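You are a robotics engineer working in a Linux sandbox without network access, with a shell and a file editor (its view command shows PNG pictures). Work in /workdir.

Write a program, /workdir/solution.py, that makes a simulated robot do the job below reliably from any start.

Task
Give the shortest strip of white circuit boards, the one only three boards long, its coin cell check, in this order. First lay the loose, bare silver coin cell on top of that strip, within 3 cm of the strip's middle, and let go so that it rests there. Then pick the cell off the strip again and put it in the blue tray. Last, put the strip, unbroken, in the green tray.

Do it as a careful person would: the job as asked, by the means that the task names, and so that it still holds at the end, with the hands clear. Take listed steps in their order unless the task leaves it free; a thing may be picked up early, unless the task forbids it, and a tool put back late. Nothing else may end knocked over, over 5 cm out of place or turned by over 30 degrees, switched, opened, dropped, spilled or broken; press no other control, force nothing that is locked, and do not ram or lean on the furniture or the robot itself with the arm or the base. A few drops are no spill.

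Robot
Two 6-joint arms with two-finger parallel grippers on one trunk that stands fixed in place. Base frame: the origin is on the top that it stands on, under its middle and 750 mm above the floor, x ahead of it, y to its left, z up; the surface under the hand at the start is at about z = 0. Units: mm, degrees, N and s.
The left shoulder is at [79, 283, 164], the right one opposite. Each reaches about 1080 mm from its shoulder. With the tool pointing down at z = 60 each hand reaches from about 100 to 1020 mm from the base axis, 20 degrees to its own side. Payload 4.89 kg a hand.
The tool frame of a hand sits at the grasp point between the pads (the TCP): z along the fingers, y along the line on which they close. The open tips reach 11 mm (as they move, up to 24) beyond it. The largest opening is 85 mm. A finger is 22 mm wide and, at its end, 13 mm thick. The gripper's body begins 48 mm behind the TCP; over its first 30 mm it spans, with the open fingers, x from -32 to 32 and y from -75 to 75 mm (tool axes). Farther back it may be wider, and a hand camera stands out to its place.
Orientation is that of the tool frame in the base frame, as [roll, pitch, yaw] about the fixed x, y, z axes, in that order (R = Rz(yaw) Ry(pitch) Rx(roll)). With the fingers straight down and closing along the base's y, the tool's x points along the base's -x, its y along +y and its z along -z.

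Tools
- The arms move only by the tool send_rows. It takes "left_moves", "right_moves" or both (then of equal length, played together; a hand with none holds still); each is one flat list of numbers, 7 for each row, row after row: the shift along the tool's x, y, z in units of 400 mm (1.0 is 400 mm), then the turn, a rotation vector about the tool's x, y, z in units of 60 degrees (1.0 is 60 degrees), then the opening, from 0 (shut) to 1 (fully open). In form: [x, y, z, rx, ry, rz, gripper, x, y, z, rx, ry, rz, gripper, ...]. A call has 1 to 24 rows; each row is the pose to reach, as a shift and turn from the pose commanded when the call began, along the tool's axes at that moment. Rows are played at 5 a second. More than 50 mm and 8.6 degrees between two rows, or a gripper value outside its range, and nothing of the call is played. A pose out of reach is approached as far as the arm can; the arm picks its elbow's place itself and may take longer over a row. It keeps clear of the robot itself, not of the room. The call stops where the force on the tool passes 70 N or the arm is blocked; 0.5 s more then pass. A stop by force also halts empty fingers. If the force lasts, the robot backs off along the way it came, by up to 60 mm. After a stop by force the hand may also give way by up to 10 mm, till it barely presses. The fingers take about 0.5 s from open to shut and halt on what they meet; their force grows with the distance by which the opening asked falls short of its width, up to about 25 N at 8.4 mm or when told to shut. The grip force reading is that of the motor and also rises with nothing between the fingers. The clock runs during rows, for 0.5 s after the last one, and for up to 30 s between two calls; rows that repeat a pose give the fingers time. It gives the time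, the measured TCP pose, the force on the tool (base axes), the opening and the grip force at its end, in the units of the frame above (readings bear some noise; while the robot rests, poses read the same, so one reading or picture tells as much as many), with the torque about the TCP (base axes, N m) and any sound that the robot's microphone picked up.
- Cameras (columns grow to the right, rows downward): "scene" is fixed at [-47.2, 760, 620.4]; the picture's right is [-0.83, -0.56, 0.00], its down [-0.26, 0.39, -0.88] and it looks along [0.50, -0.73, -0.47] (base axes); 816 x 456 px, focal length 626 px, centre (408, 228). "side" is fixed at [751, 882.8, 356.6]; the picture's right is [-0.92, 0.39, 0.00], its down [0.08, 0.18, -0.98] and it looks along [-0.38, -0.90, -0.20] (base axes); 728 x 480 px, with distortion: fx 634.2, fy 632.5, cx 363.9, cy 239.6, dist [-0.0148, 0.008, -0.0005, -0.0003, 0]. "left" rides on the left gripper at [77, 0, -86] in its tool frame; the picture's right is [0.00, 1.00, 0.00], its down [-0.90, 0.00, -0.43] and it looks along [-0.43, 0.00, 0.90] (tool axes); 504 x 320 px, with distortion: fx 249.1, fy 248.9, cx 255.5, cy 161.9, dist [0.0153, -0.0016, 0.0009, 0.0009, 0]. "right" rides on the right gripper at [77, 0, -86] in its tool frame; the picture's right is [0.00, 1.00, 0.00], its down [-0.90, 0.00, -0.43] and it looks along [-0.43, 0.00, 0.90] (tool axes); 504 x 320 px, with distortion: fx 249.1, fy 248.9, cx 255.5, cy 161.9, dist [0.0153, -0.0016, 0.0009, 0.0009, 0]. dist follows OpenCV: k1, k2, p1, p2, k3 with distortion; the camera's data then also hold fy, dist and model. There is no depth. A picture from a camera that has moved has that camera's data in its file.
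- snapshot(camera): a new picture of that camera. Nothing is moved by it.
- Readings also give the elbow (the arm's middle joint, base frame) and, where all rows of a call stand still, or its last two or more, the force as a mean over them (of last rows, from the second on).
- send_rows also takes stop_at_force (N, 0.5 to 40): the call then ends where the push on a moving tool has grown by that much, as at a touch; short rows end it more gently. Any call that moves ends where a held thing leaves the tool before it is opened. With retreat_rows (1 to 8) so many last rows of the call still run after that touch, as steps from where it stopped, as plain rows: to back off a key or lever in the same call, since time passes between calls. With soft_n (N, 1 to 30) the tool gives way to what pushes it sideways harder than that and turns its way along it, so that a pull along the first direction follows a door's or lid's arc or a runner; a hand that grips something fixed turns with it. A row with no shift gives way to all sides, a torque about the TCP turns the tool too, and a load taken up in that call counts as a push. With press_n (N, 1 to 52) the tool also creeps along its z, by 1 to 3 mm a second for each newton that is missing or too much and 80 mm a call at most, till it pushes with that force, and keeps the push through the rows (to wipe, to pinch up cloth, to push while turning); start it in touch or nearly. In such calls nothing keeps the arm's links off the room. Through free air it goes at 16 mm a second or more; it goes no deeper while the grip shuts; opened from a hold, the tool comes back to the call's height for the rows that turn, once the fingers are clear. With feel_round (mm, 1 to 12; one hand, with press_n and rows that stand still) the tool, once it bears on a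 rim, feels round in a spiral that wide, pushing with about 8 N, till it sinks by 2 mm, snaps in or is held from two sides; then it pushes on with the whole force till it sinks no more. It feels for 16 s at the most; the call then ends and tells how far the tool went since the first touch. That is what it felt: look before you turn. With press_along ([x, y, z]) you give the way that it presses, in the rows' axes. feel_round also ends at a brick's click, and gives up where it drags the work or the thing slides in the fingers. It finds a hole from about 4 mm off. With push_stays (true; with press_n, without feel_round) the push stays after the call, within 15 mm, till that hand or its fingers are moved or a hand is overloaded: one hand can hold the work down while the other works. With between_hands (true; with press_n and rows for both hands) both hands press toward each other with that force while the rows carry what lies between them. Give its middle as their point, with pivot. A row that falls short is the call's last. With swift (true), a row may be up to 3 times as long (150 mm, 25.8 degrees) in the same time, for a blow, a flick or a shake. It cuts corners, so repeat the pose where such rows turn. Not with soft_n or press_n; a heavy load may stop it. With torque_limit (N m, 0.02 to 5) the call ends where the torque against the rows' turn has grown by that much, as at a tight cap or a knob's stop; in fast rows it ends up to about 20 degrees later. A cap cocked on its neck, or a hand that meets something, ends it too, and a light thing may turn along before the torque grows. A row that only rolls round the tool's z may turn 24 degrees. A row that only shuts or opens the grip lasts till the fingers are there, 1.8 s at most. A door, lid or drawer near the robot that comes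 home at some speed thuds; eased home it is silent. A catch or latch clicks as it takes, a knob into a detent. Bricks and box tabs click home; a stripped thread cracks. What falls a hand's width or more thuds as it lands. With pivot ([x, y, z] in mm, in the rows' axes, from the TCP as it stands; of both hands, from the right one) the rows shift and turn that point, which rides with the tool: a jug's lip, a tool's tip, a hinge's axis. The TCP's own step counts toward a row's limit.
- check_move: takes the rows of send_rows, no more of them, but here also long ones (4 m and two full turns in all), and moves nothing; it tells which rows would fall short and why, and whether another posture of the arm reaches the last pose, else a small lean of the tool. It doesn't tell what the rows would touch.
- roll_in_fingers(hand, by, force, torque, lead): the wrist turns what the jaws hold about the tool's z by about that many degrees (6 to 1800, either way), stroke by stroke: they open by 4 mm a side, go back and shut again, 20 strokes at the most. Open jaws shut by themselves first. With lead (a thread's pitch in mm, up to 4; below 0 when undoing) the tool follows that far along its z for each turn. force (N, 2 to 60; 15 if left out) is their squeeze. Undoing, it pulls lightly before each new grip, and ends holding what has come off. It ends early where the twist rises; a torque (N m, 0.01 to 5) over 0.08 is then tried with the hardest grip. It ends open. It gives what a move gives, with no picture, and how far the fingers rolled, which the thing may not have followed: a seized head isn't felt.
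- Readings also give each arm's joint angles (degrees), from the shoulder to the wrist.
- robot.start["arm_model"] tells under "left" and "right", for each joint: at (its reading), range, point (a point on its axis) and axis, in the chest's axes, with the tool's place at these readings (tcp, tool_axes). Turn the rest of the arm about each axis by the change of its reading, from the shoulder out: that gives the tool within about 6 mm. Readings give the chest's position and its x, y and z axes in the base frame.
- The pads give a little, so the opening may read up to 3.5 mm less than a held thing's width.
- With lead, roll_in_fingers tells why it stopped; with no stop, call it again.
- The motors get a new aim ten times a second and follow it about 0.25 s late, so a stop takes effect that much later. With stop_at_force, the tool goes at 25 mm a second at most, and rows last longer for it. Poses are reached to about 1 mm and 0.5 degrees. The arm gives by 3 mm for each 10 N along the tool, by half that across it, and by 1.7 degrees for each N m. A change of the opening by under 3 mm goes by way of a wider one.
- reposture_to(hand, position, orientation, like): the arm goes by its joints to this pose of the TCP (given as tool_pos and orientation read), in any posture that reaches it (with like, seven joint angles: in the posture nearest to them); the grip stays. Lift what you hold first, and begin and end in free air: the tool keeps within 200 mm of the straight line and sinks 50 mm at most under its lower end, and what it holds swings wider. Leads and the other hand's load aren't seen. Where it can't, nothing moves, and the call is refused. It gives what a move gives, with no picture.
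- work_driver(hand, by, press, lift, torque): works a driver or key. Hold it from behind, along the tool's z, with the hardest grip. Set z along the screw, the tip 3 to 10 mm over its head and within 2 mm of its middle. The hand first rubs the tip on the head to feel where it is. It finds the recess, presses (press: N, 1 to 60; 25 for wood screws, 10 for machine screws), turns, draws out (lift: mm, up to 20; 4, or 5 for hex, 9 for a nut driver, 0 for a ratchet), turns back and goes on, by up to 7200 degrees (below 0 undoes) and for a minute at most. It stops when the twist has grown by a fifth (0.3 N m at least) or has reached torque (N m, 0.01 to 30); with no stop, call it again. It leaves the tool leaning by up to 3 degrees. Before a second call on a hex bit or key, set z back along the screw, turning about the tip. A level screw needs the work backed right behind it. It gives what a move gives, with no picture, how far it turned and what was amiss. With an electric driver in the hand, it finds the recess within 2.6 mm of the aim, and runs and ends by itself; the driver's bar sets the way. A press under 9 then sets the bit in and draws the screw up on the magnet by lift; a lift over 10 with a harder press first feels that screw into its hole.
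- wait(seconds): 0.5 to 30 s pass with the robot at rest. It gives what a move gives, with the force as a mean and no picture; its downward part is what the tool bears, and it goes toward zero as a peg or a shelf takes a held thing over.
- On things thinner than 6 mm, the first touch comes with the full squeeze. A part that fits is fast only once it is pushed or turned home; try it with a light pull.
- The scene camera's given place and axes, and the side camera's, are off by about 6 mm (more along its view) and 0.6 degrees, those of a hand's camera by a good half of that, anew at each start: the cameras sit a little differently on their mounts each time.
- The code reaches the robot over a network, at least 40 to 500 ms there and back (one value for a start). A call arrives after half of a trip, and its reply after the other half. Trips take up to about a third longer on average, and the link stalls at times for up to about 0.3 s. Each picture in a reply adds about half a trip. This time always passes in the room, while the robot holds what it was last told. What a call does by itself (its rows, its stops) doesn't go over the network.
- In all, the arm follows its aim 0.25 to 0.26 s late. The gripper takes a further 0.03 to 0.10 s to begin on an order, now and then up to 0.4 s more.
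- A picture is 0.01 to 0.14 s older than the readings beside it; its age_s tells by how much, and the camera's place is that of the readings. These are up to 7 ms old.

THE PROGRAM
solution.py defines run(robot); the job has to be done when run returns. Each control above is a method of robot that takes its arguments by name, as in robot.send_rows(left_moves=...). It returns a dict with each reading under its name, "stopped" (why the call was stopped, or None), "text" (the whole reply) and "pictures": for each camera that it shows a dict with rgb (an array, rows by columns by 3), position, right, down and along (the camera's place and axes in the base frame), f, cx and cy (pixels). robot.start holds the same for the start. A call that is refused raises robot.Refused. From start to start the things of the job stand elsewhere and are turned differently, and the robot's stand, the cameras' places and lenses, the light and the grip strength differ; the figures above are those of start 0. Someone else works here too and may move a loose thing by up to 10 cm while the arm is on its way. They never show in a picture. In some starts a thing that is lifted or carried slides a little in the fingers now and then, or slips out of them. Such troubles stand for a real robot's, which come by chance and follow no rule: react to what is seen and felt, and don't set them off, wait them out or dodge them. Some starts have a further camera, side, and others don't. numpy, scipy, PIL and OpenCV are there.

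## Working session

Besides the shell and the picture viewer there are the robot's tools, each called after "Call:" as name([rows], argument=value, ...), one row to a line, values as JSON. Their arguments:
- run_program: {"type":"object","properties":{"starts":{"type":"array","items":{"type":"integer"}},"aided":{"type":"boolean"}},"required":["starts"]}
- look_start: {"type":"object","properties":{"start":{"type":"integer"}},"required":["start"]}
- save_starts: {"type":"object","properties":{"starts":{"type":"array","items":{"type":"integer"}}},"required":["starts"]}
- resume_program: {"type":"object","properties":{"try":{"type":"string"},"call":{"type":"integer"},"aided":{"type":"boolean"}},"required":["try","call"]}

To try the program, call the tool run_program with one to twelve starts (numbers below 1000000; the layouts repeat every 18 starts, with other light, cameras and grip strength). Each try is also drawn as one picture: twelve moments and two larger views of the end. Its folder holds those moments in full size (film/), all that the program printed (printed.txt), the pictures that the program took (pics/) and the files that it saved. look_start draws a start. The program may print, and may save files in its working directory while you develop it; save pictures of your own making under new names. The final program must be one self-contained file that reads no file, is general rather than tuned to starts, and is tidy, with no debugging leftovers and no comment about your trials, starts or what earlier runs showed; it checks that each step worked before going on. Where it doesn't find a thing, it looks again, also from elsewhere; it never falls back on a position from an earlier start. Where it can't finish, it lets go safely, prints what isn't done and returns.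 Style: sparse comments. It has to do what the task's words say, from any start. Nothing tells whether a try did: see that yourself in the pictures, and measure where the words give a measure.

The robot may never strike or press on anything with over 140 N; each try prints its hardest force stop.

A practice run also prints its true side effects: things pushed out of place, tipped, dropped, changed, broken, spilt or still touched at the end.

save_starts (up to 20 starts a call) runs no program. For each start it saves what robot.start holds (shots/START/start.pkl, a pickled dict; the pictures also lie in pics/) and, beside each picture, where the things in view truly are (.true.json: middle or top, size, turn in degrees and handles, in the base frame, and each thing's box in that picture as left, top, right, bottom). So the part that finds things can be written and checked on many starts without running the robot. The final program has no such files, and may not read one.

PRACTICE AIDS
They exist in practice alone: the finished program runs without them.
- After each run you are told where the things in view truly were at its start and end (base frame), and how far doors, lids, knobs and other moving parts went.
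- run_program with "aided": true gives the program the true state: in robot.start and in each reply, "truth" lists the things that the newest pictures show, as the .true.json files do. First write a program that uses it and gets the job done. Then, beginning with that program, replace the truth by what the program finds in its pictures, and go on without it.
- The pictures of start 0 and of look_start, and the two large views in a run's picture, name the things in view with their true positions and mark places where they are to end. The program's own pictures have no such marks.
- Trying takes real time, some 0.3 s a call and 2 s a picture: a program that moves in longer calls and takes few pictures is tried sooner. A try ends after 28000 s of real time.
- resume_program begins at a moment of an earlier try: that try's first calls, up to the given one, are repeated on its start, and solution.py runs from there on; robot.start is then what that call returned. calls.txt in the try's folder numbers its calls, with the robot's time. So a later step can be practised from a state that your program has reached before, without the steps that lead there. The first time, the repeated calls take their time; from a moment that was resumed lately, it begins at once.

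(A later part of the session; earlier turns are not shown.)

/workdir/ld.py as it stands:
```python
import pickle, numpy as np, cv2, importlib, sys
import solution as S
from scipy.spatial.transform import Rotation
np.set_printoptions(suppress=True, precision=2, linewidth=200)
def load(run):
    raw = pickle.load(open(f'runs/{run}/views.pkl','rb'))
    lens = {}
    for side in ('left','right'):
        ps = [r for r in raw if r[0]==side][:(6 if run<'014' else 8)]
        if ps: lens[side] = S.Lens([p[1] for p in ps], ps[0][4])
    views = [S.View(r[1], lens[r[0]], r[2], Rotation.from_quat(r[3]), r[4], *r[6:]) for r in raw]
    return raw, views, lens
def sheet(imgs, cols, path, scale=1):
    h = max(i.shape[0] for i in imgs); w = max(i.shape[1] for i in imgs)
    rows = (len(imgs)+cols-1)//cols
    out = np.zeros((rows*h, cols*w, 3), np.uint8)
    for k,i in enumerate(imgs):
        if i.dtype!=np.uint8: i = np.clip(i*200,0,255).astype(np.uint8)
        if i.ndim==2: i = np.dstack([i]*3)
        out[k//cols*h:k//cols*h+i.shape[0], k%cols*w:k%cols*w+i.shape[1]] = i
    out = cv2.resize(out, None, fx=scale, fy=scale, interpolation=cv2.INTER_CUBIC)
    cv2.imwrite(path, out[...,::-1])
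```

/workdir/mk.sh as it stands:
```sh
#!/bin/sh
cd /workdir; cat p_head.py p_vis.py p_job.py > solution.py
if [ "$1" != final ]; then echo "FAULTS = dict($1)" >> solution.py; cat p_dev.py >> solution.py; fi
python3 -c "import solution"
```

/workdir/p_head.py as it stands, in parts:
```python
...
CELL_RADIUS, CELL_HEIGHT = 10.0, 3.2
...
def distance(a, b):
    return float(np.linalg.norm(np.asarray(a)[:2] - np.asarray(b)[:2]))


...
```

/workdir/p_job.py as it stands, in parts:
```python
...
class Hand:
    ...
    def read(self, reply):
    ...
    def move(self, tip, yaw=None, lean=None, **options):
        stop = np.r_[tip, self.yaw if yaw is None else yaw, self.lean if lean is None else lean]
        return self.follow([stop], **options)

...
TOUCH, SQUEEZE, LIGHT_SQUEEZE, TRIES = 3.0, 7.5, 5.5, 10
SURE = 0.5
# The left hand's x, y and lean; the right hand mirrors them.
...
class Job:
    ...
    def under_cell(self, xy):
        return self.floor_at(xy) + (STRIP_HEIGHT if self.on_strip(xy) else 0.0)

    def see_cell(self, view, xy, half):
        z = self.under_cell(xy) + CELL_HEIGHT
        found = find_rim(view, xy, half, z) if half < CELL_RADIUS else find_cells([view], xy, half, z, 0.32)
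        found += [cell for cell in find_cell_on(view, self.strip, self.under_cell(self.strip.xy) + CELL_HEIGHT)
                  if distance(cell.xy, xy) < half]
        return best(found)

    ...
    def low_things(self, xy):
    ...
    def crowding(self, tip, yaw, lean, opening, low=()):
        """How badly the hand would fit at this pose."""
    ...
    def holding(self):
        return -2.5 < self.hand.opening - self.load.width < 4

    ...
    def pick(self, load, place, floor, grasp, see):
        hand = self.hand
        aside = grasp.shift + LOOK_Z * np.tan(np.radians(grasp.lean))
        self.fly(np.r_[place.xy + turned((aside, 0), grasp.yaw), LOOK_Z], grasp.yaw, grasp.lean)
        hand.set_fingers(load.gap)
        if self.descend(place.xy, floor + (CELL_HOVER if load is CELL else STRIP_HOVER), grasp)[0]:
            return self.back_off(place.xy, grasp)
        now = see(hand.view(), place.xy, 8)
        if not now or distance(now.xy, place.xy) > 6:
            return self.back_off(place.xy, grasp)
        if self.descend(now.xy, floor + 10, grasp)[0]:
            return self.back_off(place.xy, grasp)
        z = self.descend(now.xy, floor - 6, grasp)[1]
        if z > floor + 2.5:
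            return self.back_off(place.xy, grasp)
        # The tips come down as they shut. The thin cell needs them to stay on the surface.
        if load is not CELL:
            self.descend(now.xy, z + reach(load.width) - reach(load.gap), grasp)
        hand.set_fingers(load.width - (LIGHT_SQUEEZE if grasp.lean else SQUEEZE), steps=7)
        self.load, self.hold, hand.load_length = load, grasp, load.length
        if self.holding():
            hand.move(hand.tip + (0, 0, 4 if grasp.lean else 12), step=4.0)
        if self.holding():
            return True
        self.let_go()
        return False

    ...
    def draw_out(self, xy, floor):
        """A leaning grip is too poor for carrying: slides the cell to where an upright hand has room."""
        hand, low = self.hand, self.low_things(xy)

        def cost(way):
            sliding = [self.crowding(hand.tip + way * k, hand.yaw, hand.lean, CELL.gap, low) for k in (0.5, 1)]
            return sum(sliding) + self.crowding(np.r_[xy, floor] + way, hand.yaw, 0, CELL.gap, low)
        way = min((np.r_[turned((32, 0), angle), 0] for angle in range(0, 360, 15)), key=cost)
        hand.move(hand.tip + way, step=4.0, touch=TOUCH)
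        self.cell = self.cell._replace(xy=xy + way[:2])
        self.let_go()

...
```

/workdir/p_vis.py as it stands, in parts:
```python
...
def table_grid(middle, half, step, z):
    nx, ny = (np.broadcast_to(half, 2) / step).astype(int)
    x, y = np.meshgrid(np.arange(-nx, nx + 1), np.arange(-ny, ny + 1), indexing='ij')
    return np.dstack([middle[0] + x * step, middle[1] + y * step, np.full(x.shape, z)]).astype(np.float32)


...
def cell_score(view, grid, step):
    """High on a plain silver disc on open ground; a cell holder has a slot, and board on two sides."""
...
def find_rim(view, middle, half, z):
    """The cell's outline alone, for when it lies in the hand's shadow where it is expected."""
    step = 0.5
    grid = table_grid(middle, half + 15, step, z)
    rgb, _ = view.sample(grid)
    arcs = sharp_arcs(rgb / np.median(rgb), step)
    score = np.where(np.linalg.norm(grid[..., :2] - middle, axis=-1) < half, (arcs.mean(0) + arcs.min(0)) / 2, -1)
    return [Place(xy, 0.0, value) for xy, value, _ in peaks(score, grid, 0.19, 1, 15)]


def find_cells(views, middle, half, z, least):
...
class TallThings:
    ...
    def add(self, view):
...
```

Call:
run_program(starts=[41,42,43,44], aided=true)

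```text
start 41: the program ran to its end; ended at 581 s after 234 calls; force stops 0; side effects: none; picture: runs/019_start41/film.png
truly, at the start (base frame, mm): coin cell middle [594.0, 148.0, 2.0], turned -103.0 degrees; shortest circuit board strip middle [560.0, 87.0, 3.0], turned 9.0 degrees; parts tray middle [695.0, -120.0, 18.0], turned 90.0 degrees; parts tray middle [675.0, 50.0, 18.0], turned 90.0 degrees; strip of 13 circuit boards middle [416.0, -217.0, 27.0], turned 74.0 degrees; strip of 14 circuit boards middle [430.0, -210.0, 16.0], turned -91.0 degrees; strip of 13 circuit boards middle [437.0, -246.0, 15.0], turned -94.0 degrees; strip of 14 circuit boards middle [423.0, -151.0, 17.0], turned -82.0 degrees; strip of 14 circuit boards middle [440.0, -215.0, 9.0], turned 91.0 degrees; strip of 11 circuit boards middle [395.0, -182.0, 23.0], turned 87.0 degrees; strip of 15 circuit boards middle [442.0, -208.0, 3.0], turned -89.0 degrees; strip of 14 circuit boards middle [421.0, -181.0, 12.0], turned 94.0 degrees; strip of 15 circuit boards middle [442.0, -171.0, 4.0], turned -87.0 degrees; strip of 15 circuit boards middle [431.0, -148.0, 9.0], turned -87.0 degrees; strip of 13 circuit boards middle [435.0, -257.0, 9.0], turned 88.0 degrees; clipper lever middle [625.0, -215.0, 7.0], turned to -0.0 degrees (shut 0.0, open 35.0)
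truly, at the end (base frame, mm): coin cell middle [692.0, -119.0, 6.0], turned -46.0 degrees; shortest circuit board strip middle [673.0, 51.0, 7.0], turned 0.0 degrees; parts tray middle [696.0, -120.0, 18.0], turned 90.0 degrees; parts tray middle [675.0, 50.0, 18.0], turned 90.0 degrees; record button middle [435.0, 384.0, 42.0], slid to -0.0 (shut 0.0, open 2.0); clipper lever middle [625.0, -215.0, 7.0], turned to -0.0 degrees (shut 0.0, open 35.0); nail clipper middle [624.0, -216.0, 3.0], turned to 0.0 degrees (shut -100.0, open 100.0); recorder box middle [439.0, 382.0, 21.0], turned 70.0 degrees; door key middle [636.0, -237.0, 1.0], turned to 0.0 degrees (shut -100.0, open 100.0); power bank lead middle [414.0, 455.0, 6.0]; strip of 7 circuit boards middle [491.0, 575.0, 22.0], turned -127.0 degrees; strip of 13 circuit boards middle [526.0, 552.0, 16.0], turned -123.0 degrees; strip of 10 circuit boards middle [537.0, 474.0, 9.0], turned -125.0 degrees; key bunch middle [612.0, -249.0, 2.0], turned 90.0 degrees; strip of 13 circuit boards middle [543.0, 540.0, 9.0], turned -125.0 degrees; plastic pry pick middle [619.0, -271.0, 2.0], turned 90.0 degrees
truly, parts that move: clipper lever turns from 0 (shut) to 35 (open) degrees: -0 at the start, -0 to -0 on the way, -0 at the end; record button slides from 0 (shut) to 2 (open) mm: -0 at the start, -0 to -0 on the way, -0 at the end; door key turns from -100 (shut) to 100 (open) degrees: 0 at the start, 0 to 0 on the way, 0 at the end; nail clipper turns from -100 (shut) to 100 (open) degrees: 0 at the start, 0 to 0 on the way, 0 at the end; fan rotor turns from 0 (shut) to 360 (open) degrees: 0 at the start, 0 to 0 on the way, 0 at the end; socket switch turns from -11 (shut) to 11 (open) degrees: -11 at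 the start, -11 to -11 on the way, -11 at the end
The cell slipped out of the fingers.
Done: the cell was laid on the strip and is in the blue tray; the strip is in the green tray.

start 42: the program ran to its end; ended at 814 s after 350 calls; force stops 0; side effects: none; picture: runs/019_start42/film.png
truly, at the start (base frame, mm): coin cell middle [501.0, 112.0, 2.0], turned 46.0 degrees; shortest circuit board strip middle [560.0, 87.0, 3.0], turned 9.0 degrees; parts tray middle [695.0, -120.0, 18.0], turned 90.0 degrees; parts tray middle [675.0, 50.0, 18.0], turned 90.0 degrees; camera rig middle [614.0, 327.0, 22.0], turned 90.0 degrees; camera lead middle [545.0, 296.0, 3.0]; small circuit board middle [493.0, 221.0, 3.0], turned -155.0 degrees; fume fan middle [413.0, 115.0, 60.0], turned 92.0 degrees; bundled lead middle [481.0, 294.0, 11.0], turned 90.0 degrees; fan rotor middle [412.0, 115.0, 60.0], turned to 0.0 degrees (shut 0.0, open 360.0); camera lead middle [514.0, 353.0, 11.0]; camera lead middle [516.0, 365.0, 12.0]; camera lead middle [730.0, 220.0, 3.0]; camera lead middle [523.0, 369.0, 3.0]; record button middle [435.0, 383.0, 42.0], slid to -0.0 (shut 0.0, open 2.0); strip of 14 circuit boards middle [423.0, -151.0, 17.0], turned -82.0 degrees
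truly, at the end (base frame, mm): coin cell middle [694.0, -120.0, 6.0], turned -111.0 degrees; shortest circuit board strip middle [675.0, 49.0, 7.0], turned 0.0 degrees; parts tray middle [695.0, -120.0, 18.0], turned 90.0 degrees; parts tray middle [675.0, 50.0, 18.0], turned 90.0 degrees; record button middle [435.0, 383.0, 42.0], slid to -0.0 (shut 0.0, open 2.0); clipper lever middle [625.0, -215.0, 7.0], turned to -0.0 degrees (shut 0.0, open 35.0); nail clipper middle [624.0, -216.0, 3.0], turned to 0.0 degrees (shut -100.0, open 100.0); door key middle [635.0, -238.0, 1.0], turned to 0.0 degrees (shut -100.0, open 100.0); recorder box middle [439.0, 382.0, 21.0], turned 70.0 degrees; power bank lead middle [414.0, 454.0, 6.0]; strip of 7 circuit boards middle [491.0, 574.0, 22.0], turned -127.0 degrees; strip of 13 circuit boards middle [526.0, 552.0, 16.0], turned -123.0 degrees; key bunch middle [612.0, -249.0, 2.0], turned 90.0 degrees; strip of 10 circuit boards middle [537.0, 474.0, 9.0], turned -125.0 degrees; plastic pry pick middle [619.0, -271.0, 2.0], turned 90.0 degrees; strip of 13 circuit boards middle [544.0, 540.0, 9.0], turned -125.0 degrees
truly, parts that move: fan rotor turns from 0 (shut) to 360 (open) degrees: 0 at the start, 0 to 0 on the way, 0 at the end; record button slides from 0 (shut) to 2 (open) mm: -0 at the start, -0 to -0 on the way, -0 at the end; clipper lever turns from 0 (shut) to 35 (open) degrees: -0 at the start, -0 to -0 on the way, -0 at the end; door key turns from -100 (shut) to 100 (open) degrees: 0 at the start, 0 to 0 on the way, 0 at the end; nail clipper turns from -100 (shut) to 100 (open) degrees: 0 at the start, 0 to 0 on the way, 0 at the end; socket switch turns from -11 (shut) to 11 (open) degrees: -11 at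 the start, -11 to -11 on the way, -11 at the end
The cell slipped out of the fingers.
Done: the cell was laid on the strip and is in the blue tray; the strip is in the green tray.

start 43: the program ran to its end; ended at 728 s after 295 calls; force stops 0; side effects: none; picture: runs/019_start43/film.png
truly, at the start (base frame, mm): coin cell middle [515.0, 57.0, 2.0], turned -154.0 degrees; shortest circuit board strip middle [560.0, 87.0, 3.0], turned 9.0 degrees; parts tray middle [695.0, -120.0, 18.0], turned 90.0 degrees; parts tray middle [675.0, 50.0, 18.0], turned 90.0 degrees; fume fan middle [413.0, 115.0, 60.0], turned 92.0 degrees; fan rotor middle [412.0, 115.0, 60.0], turned to 0.0 degrees (shut 0.0, open 360.0); small circuit board middle [493.0, 221.0, 3.0], turned -155.0 degrees; bundled lead middle [481.0, 294.0, 11.0], turned 90.0 degrees; camera lead middle [545.0, 296.0, 3.0]; camera rig middle [614.0, 327.0, 22.0], turned 90.0 degrees; camera lead middle [514.0, 353.0, 11.0]; record button middle [435.0, 383.0, 42.0], slid to -0.0 (shut 0.0, open 2.0); camera lead middle [516.0, 365.0, 12.0]; camera lead middle [523.0, 369.0, 3.0]; fan cord middle [330.0, 249.0, 24.0]; strip of 6 circuit boards middle [402.0, 50.0, 17.0], turned -86.0 degrees
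truly, at the end (base frame, mm): coin cell middle [450.0, 121.0, 2.0], turned -24.0 degrees; shortest circuit board strip middle [560.0, 87.0, 3.0], turned 9.0 degrees; parts tray middle [695.0, -120.0, 18.0], turned 90.0 degrees; parts tray middle [675.0, 50.0, 18.0], turned 90.0 degrees; parts tray middle [460.0, -610.0, 18.0], turned 87.0 degrees; record button middle [435.0, 383.0, 42.0], slid to -0.0 (shut 0.0, open 2.0); recorder box middle [439.0, 382.0, 21.0], turned 70.0 degrees; power bank lead middle [414.0, 454.0, 6.0]; strip of 7 circuit boards middle [491.0, 574.0, 22.0], turned -127.0 degrees; strip of 13 circuit boards middle [526.0, 552.0, 16.0], turned -123.0 degrees; strip of 10 circuit boards middle [537.0, 474.0, 9.0], turned -125.0 degrees; strip of 14 circuit boards middle [422.0, -286.0, 3.0], turned -93.0 degrees; strip of 13 circuit boards middle [544.0, 540.0, 9.0], turned -125.0 degrees; strip of 12 circuit boards middle [555.0, 462.0, 3.0], turned -123.0 degrees; camera lead middle [516.0, 365.0, 12.0]; strip of 14 circuit boards middle [553.0, 521.0, 3.0], turned -125.0 degrees
truly, parts that move: fan rotor turns from 0 (shut) to 360 (open) degrees: 0 at the start, 0 to 0 on the way, 0 at the end; record button slides from 0 (shut) to 2 (open) mm: -0 at the start, -0 to -0 on the way, -0 at the end; clipper lever turns from 0 (shut) to 35 (open) degrees: -0 at the start, -0 to -0 on the way, -0 at the end; door key turns from -100 (shut) to 100 (open) degrees: 0 at the start, 0 to 0 on the way, 0 at the end; nail clipper turns from -100 (shut) to 100 (open) degrees: 0 at the start, 0 to 0 on the way, 0 at the end; socket switch turns from -11 (shut) to 11 (open) degrees: -11 at the start, -11 to -11 on the way, -11 at the end; tester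 arm turns from -40 (shut) to 0 (open) degrees: -40 at the start, -40 to -40 on the way, -40 at the end
The cell slipped out of the fingers.
Stopped: the cell is nowhere to be seen. Not done: lay the cell on the strip; put the cell in the blue tray; put the strip in the green tray; see that the cell is still in the blue tray.

start 44: the program ran to its end; ended at 503 s after 218 calls; force stops 0; side effects: none; picture: runs/019_start44/film.png
truly, at the start (base frame, mm): coin cell middle [574.0, 187.0, 2.0], turned -26.0 degrees; shortest circuit board strip middle [510.0, 87.0, 3.0], turned 9.0 degrees; parts tray middle [645.0, -120.0, 18.0], turned 90.0 degrees; parts tray middle [625.0, 50.0, 18.0], turned 90.0 degrees; clipper lever middle [575.0, -215.0, 7.0], turned to -0.0 degrees (shut 0.0, open 35.0); nail clipper middle [574.0, -216.0, 3.0], turned to 0.0 degrees (shut -100.0, open 100.0); door key middle [585.0, -238.0, 1.0], turned to 0.0 degrees (shut -100.0, open 100.0); key bunch middle [562.0, -249.0, 2.0], turned 90.0 degrees; plastic pry pick middle [569.0, -271.0, 2.0], turned 90.0 degrees; mobile phone middle [609.0, -304.0, 5.0], turned 122.0 degrees; camera rig middle [564.0, 327.0, 22.0], turned 90.0 degrees; strip of 15 circuit boards middle [392.0, -171.0, 4.0], turned -87.0 degrees; strip of 14 circuit boards middle [373.0, -151.0, 17.0], turned -82.0 degrees; strip of 14 circuit boards middle [379.0, -210.0, 16.0], turned -91.0 degrees; strip of 15 circuit boards middle [381.0, -148.0, 9.0], turned -87.0 degrees; strip of 14 circuit boards middle [390.0, -215.0, 9.0], turned 91.0 degrees
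truly, at the end (base frame, mm): coin cell middle [406.0, 133.0, 2.0], turned 134.0 degrees; shortest circuit board strip middle [510.0, 87.0, 3.0], turned 9.0 degrees; parts tray middle [645.0, -120.0, 18.0], turned 90.0 degrees; parts tray middle [625.0, 50.0, 18.0], turned 90.0 degrees; plastic pry pick middle [569.0, -271.0, 2.0], turned 90.0 degrees; key bunch middle [562.0, -249.0, 2.0], turned 90.0 degrees; mobile phone middle [609.0, -304.0, 5.0], turned 122.0 degrees; clipper lever middle [575.0, -215.0, 7.0], turned to -0.0 degrees (shut 0.0, open 35.0); door key middle [585.0, -238.0, 1.0], turned to 0.0 degrees (shut -100.0, open 100.0); nail clipper middle [574.0, -216.0, 3.0], turned to 0.0 degrees (shut -100.0, open 100.0); strip of 13 circuit boards middle [387.0, -246.0, 15.0], turned -94.0 degrees; strip of 14 circuit boards middle [393.0, -250.0, 3.0], turned -92.0 degrees; strip of 13 circuit boards middle [385.0, -257.0, 9.0], turned 88.0 degrees; record button middle [385.0, 383.0, 42.0], slid to -0.0 (shut 0.0, open 2.0); strip of 14 circuit boards middle [390.0, -215.0, 9.0], turned 91.0 degrees; strip of 14 circuit boards middle [379.0, -210.0, 16.0], turned -91.0 degrees
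truly, parts that move: clipper lever turns from 0 (shut) to 35 (open) degrees: -0 at the start, -0 to -0 on the way, -0 at the end; nail clipper turns from -100 (shut) to 100 (open) degrees: 0 at the start, 0 to 0 on the way, 0 at the end; door key turns from -100 (shut) to 100 (open) degrees: 0 at the start, 0 to 0 on the way, 0 at the end; record button slides from 0 (shut) to 2 (open) mm: -0 at the start, -0 to -0 on the way, -0 at the end; fan rotor turns from 0 (shut) to 360 (open) degrees: 0 at the start, 0 to 0 on the way, 0 at the end; socket switch turns from -11 (shut) to 11 (open) degrees: -11 at the start, -11 to -11 on the way, -11 at the end
The cell slipped out of the fingers.
Stopped: the cell is nowhere to be seen. Not done: lay the cell on the strip; put the cell in the blue tray; put the strip in the green tray; see that the cell is still in the blue tray.
```

```bash
cd /workdir; for s in 41 42 43 44; do echo == $s; sed -n '/FAULT/,/cell_into_tray/p' runs/019_start$s/trace.txt | grep -E 'FAULT|plan|back_off \(|see_cell.*P\(|draw_out \(|survey \(|pick  |stopped in.*(left the|blocked)|descend.*True \(?[1-9][0-9]' | sed -E 's/^ *([0-9.]+) (#[0-9]+) +/\2 /' | cut -c1-110 | head -32; grep -A3 FAULT runs/019_start$s/trace.txt | grep TRUTH; done; cat > t25.py <<'E'
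from ld import *
imgs=[]
for run in ('019_start43','019_start44'):
  raw,views,lens=load(run)
  c=np.array(raw[-1][5]['coin cell'][0][:2])
  idx=[i for i,r in enumerate(raw) if S.distance(r[2],c)<60 and i>18 and r[2][2]<200][:3]
  for i in idx:
    g=S.table_grid(c,30,0.5,3.2); sc=S.cell_score(views[i],g,0.5)
    print(run,i,raw[i][2].round(),sc[50:71,50:71].max())
    imgs.append(raw[i][1]['rgb'])
sheet(imgs,3,'v/a.png',1)
E
python3 t25.py
```

```text
== 41
#52 FAULT fan [461.5 122.3  21.8]
#63 see_cell (. [462.1 122.1] 110) => P(458.3,124.6 y0 s0.34)
#65 see_cell (. [462.1 122.1] 110) => P(458.3,124.6 y0 s0.39)
#78 survey ((0 0) 0.0)
#114 see_cell (. [455.  123.8] 110) => P(458.8,123.8 y0 s0.38)
#116 see_cell (. [455.  123.8] 110) => P(458.8,123.8 y0 s0.35)
#129 plan ([458.3 124.6] 0.0 cell ..) => (2078.1 G(-170,-30,8))
#134 see_cell (. [458.3 124.6] 8) => P(457.8,124.1 y0 s0.56)
#138 pick  => True
#138 draw_out ([458.3 124.6] 0.0)
#147 see_cell (. [490.3 124.6] 110) => P(489.1,125.9 y0 s1.07)
#147 plan ([489.1 125.9] 0.0 cell ..) => (286.1 G(-160,-18,8))
#152 see_cell (. [489.1 125.9] 8) => P(490.1,123.9 y0 s0.60)
#156 pick  => True
#156 draw_out ([489.1 125.9] 0.0)
#164 see_cell (. [511.7 148.5] 110) => P(510.4,147.3 y0 s1.17)
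#164 plan ([510.4 147.3] 0.0 cell ..) => (8.9 G(-150,0,0))
#169 see_cell (. [510.4 147.3] 8) => P(511.9,147.3 y0 s0.32)
#173 pick  => True
#185 see_cell (. [558.  88.] 110) => P(556.0,88.5 y0 s0.90)
 124.5 #53        TRUTH coin cel [458.0, 124.0, 2.0] 72.0 0
== 42
#51 FAULT fan [456.4 130.4  22.2]
#77 survey ((0 0) 0.0)
#113 see_cell (. [456.2 131.2] 30) => P(454.2,132.8 y0 s0.35)
#127 plan ([454.2 132.8] 0.0 cell ..) => (2249.6 G(190,-30,8))
#132 see_cell (. [454.2 132.8] 8) => P(456.2,132.2 y0 s0.56)
#136 > r 3 [459.5, 133.3, 29.7] w 16.3 F 0.5 stopped in row 3 (right hand): the held thing left the tool; the 
#139 pick  => False
#146 see_cell (. [454.2 132.8] 110) => P(450.5,131.5 y0 s0.39)
#160 survey ((0 0) 0.0)
#211 plan ([450.5 131.5] 0.0 cell ..) => (2837.6 G(-180,-30,8))
#216 see_cell (. [450.5 131.5] 8) => P(453.0,131.5 y0 s0.43)
#220 pick  => True
#220 draw_out ([450.5 131.5] 0.0)
#229 see_cell (. [481.4 139.8] 110) => P(482.7,139.8 y0 s1.13)
#229 plan ([482.7 139.8] 0.0 cell ..) => (302.4 G(-170,-18,8))
#234 see_cell (. [482.7 139.8] 8) => P(483.7,139.8 y0 s0.65)
#237 > l 9 [484.7, 139.4, 29.3] w 13.9 F 1.1 stopped in row 9 (left hand): the held thing left the tool; the c
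#240 pick  => False
#244 see_cell (. [482.7 139.8] 110) => P(482.7,141.0 y0 s1.11)
#244 plan ([482.7 141. ] 0.0 cell ..) => (301.0 G(-160,-18,8))
#249 see_cell (. [482.7 141. ] 8) => P(482.7,142.0 y0 s0.60)
#253 pick  => True
#253 draw_out ([482.7 141. ] 0.0)
#254 > l 10 [492.7, 144.6, 29.9] w 12.2 F -0.6 stopped in row 5 (left hand): the held thing left the tool; the
#261 see_cell (. [513.6 149.3] 110) => P(489.8,144.3 y0 s1.09)
#263 see_cell (. [489.8 144.3] 110) => P(489.8,144.3 y0 s1.17)
#263 plan ([489.8 144.3] 0.0 cell ..) => (285.3 G(-160,-18,8))
#268 see_cell (. [489.8 144.3] 8) => P(489.3,145.8 y0 s0.65)
#272 pick  => True
#272 draw_out ([489.8 144.3] 0.0)
#280 see_cell (. [520.7 152.6] 110) => P(520.7,152.6 y0 s1.16)
#280 plan ([520.7 152.6] 0.0 cell ..) => (4.7 G(-140,0,0))
 114.1 #52        TRUTH coin cel [455.0, 133.0, 2.0] 22.0 0
== 43
#52 FAULT fan [452.6 123.8  22.2]
#63 see_cell (. [452.4 124. ] 110) => P(453.6,122.8 y0 s0.42)
#80 survey ((0 0) 0.0)
#127 plan ([453.6 122.8] 0.0 cell ..) => (3271.6 G(190,-30,8))
#132 see_cell (. [453.6 122.8] 8) => P(453.1,122.3 y0 s0.52)
#136 > r 3 [457.1, 122.1, 29.6] w 17.6 F 0.3 stopped in row 3 (right hand): the held thing left the tool; the 
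#136 pick  => True
#136 draw_out ([453.6 122.8] 0.0)
#157 survey ((0 0) 0.0)
#204 survey ((-70 40) 25.0)
#246 survey ((20 -50) -25.0)
 126.2 #53        TRUTH coin cel [451.0, 124.0, 2.0] -20.0 0
== 44
#52 FAULT fan [408.4 132.8  21.8]
#78 survey ((0 0) 0.0)
#125 survey ((-70 40) 25.0)
#171 survey ((20 -50) -25.0)
 120.9 #53        TRUTH coin cel [406.0, 133.0, 2.0] 134.0 0
019_start43 20 [438. 139. 174.] 0.45248526
019_start43 21 [438. 110. 174.] 0.033901438
019_start43 48 [440. 136. 159.] 0.049336046
019_start44 20 [393. 119. 174.] 0.29383507
019_start44 21 [395. 119. 173.] 0.39910913
019_start44 66 [392. 118. 161.] 0.18699765
```

View /workdir/v/a.png

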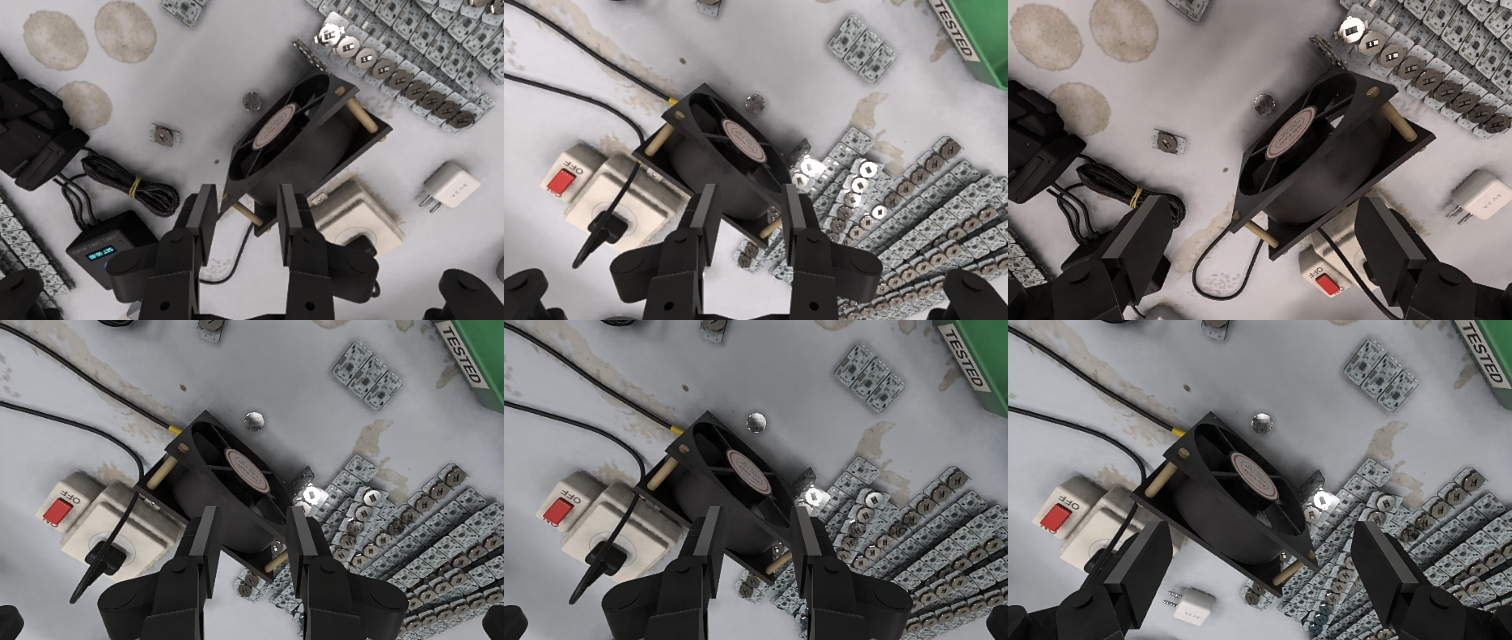

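```bash
cd /workdir && cat > t25.py <<'E'
from ld import *
from scipy.spatial.transform import Rotation as R
for run in ('017_start54','019_start41','019_start42','019_start43','019_start44'):
  raw,views,lens=load(run); print(run); n=0; seen=set()
  for i,r in enumerate(raw):
    c=np.array(r[5]['coin cell'][0][:2]); s=np.array(r[5]['shortest circuit board strip'][0][:2])
    if not(-125<c[0]-s[0]<-90) or S.distance(r[2],c)>70 or not 140<r[2][2]<200: continue
    key=tuple((views[i].position[:2]-c)//15)
    if key in seen: continue
    seen.add(key)
    out=[]
    for st in (1.25,0.5):
        g=S.table_grid(c,30,st,3.2); sc=S.cell_score(views[i],g,st); out.append(sc[np.linalg.norm(g[...,:2]-c,axis=-1)<5].max())
    rim=S.find_rim(views[i],c,25,3.2)
    print('  ',i,'cam',(views[i].position[:2]-c).round(),np.round(out,2),[((p.xy-c).round(),round(p.score,2)) for p in rim])
E
python3 t25.py
```

```text
017_start54
   20 cam [42. 28.] [0.45 0.6 ] [(array([-0.,  2.]), 0.49)]
   44 cam [40. 37.] [0.33 0.44] [(array([0., 0.]), 0.39)]
   50 cam [-0. 58.] [0.5  0.54] [(array([-2.,  0.]), 0.28)]
   53 cam [54.  1.] [0.23 0.3 ] [(array([-2.,  1.]), 0.45)]
   55 cam [53. -4.] [0.09 0.17] [(array([-2.,  0.]), 0.33)]
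   85 cam [ 37. -41.] [0.26 0.31] [(array([-2.,  1.]), 0.38)]
   148 cam [ 0. 59.] [0.31 0.37] [(array([-2.,  0.]), 0.26)]
019_start41
   20 cam [42. 44.] [0.35 0.39] [(array([0., 0.]), 0.36)]
   45 cam [35. 46.] [0.35 0.39] [(array([2., 0.]), 0.31)]
019_start42
   20 cam [44. 38.] [0.23 0.34] [(array([-2., -0.]), 0.33)]
   23 cam [50. 37.] [0.22 0.3 ] [(array([ 1., -2.]), 0.36)]
   50 cam [ 43. -44.] [0.36 0.44] [(array([-2., -2.]), 0.5)]
   55 cam [ 45. -43.] [0.03 0.09] [(array([-3., -0.]), 0.28)]
019_start43
   20 cam [ 39. -43.] [0.41 0.45] [(array([ 1., -2.]), 0.32)]
   21 cam [46. 38.] [0.05 0.03] []
   51 cam [-16.  10.] [0.11 0.19] [(array([0., 0.]), 0.38)]
   95 cam [40. 37.] [0.17 0.15] [(array([-2.,  2.]), 0.22)]
019_start44
   20 cam [40. 38.] [0.12 0.29] [(array([-0.,  0.]), 0.35)]
```

```bash
cd /workdir && python3 - <<'E'
s=open('p_job.py').read()
def rep(a,b):
    global s
    assert s.count(a)==1,a
    s=s.replace(a,b)
rep("""        z = self.under_cell(xy) + CELL_HEIGHT
        found = find_rim(view, xy, half, z) if half < CELL_RADIUS else find_cells([view], xy, half, z, 0.32)
""","""        \"\"\"Where the cell should be, its outline alone makes a doubtful find: it may mirror something dark.\"\"\"
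        z = self.under_cell(xy) + CELL_HEIGHT
        found = find_cells([view], xy, half, z, DOUBTFUL) if half > CELL_RADIUS else []
        if self.cell and distance(self.cell.xy, xy) < 15:
            found += [rim._replace(score=min(rim.score, DOUBTFUL)) for rim in find_rim(view, xy, min(half, 15), z)]
""")
rep("SURE = 0.5","SURE, DOUBTFUL = 0.5, 0.32")
rep("""        if self.holding():
            hand.move(hand.tip + (0, 0, 4 if grasp.lean else 12), step=4.0)
        if self.holding():
            return True
""","""        lifted = self.holding() and not hand.move(hand.tip + (0, 0, 4 if grasp.lean else 12), step=4.0)
        if lifted and self.holding():
            return True
""")
rep("""        hand, low = self.hand, self.low_things(xy)

""","""        hand, start, low = self.hand, self.hand.tip, self.low_things(xy)

""")
rep("self.crowding(hand.tip + way * k, hand.yaw","self.crowding(start + way * k, hand.yaw")
rep("""        hand.move(hand.tip + way, step=4.0, touch=TOUCH)
        self.cell = self.cell._replace(xy=xy + way[:2])
""","""        hand.move(start + way, step=4.0, touch=TOUCH)
        self.cell = self.cell._replace(xy=xy + (hand.tip - start)[:2])
""")
open('p_job.py','w').write(s)
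s=open('p_vis.py').read()
rep('''    """The cell's outline alone, for when it lies in the hand's shadow where it is expected."""\n''','')
open('p_vis.py','w').write(s)
E
./mk.sh "drop_cell2=1,drop_strip=1,span=(0.15,0.9)"; grep -n 'route\|carry  \|> . [0-9]* .*stopped' runs/019_start41/trace.txt | tail -12 | cut -c1-170
```

```text
261: 417.9 #171        > l 10 [511.9, 147.5, 23.3] w 32.5 F 0.1 stopped in row 7 (left hand): the force on the tool changed by as much as was asked; the commanded pose no
271: 422.4 #173        route [522.5 130.7] [14 16 16 16 16 16 16 16 16 16 16 16 16 16 16 16 16 16 16 16 16]
274: 428.4 #174      carry  => True
283: 437.3 #178          > l 10 [558.2, 88.0, 30.4] w 19.5 F 1.0 stopped in row 7 (left hand): the force on the tool changed by as much as was asked; the commanded pose n
313: 474.4 #193        > r 10 [556.8, 87.1, 29.4] w 33.0 F 0.7 stopped in row 8 (right hand): the force on the tool changed by as much as was asked; the commanded pose no
324: 488.2 #195        route [594.6 -35.8] [16 16 16 16 16 16 16 14 45 45 45 45 45 46 46 46 45 45 45 45 45]
327: 500.9 #196      carry  => True
335: 507.0 #200          > r 9 [692.3, -119.4, 28.1] w 19.4 F 0.7 stopped in row 7 (right hand): the force on the tool changed by as much as was asked; the commanded pose
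367: 541.0 #215        > r 9 [559.4, 88.1, 21.0] w 50.2 F 0.6 stopped in row 7 (right hand): the force on the tool changed by as much as was asked; the commanded pose now
379: 546.5 #218        route [586.  60.] [16 16 16 16 16 16 16 45 45 45 45 45 45 45 45 45 45 45 45 45 45]
382: 555.0 #219      carry  => True
390: 562.6 #223          > r 10 [673.2, 51.5, 27.3] w 33.9 F 0.0 stopped in row 7 (right hand): the force on the tool changed by as much as was asked; the commanded pose 
```

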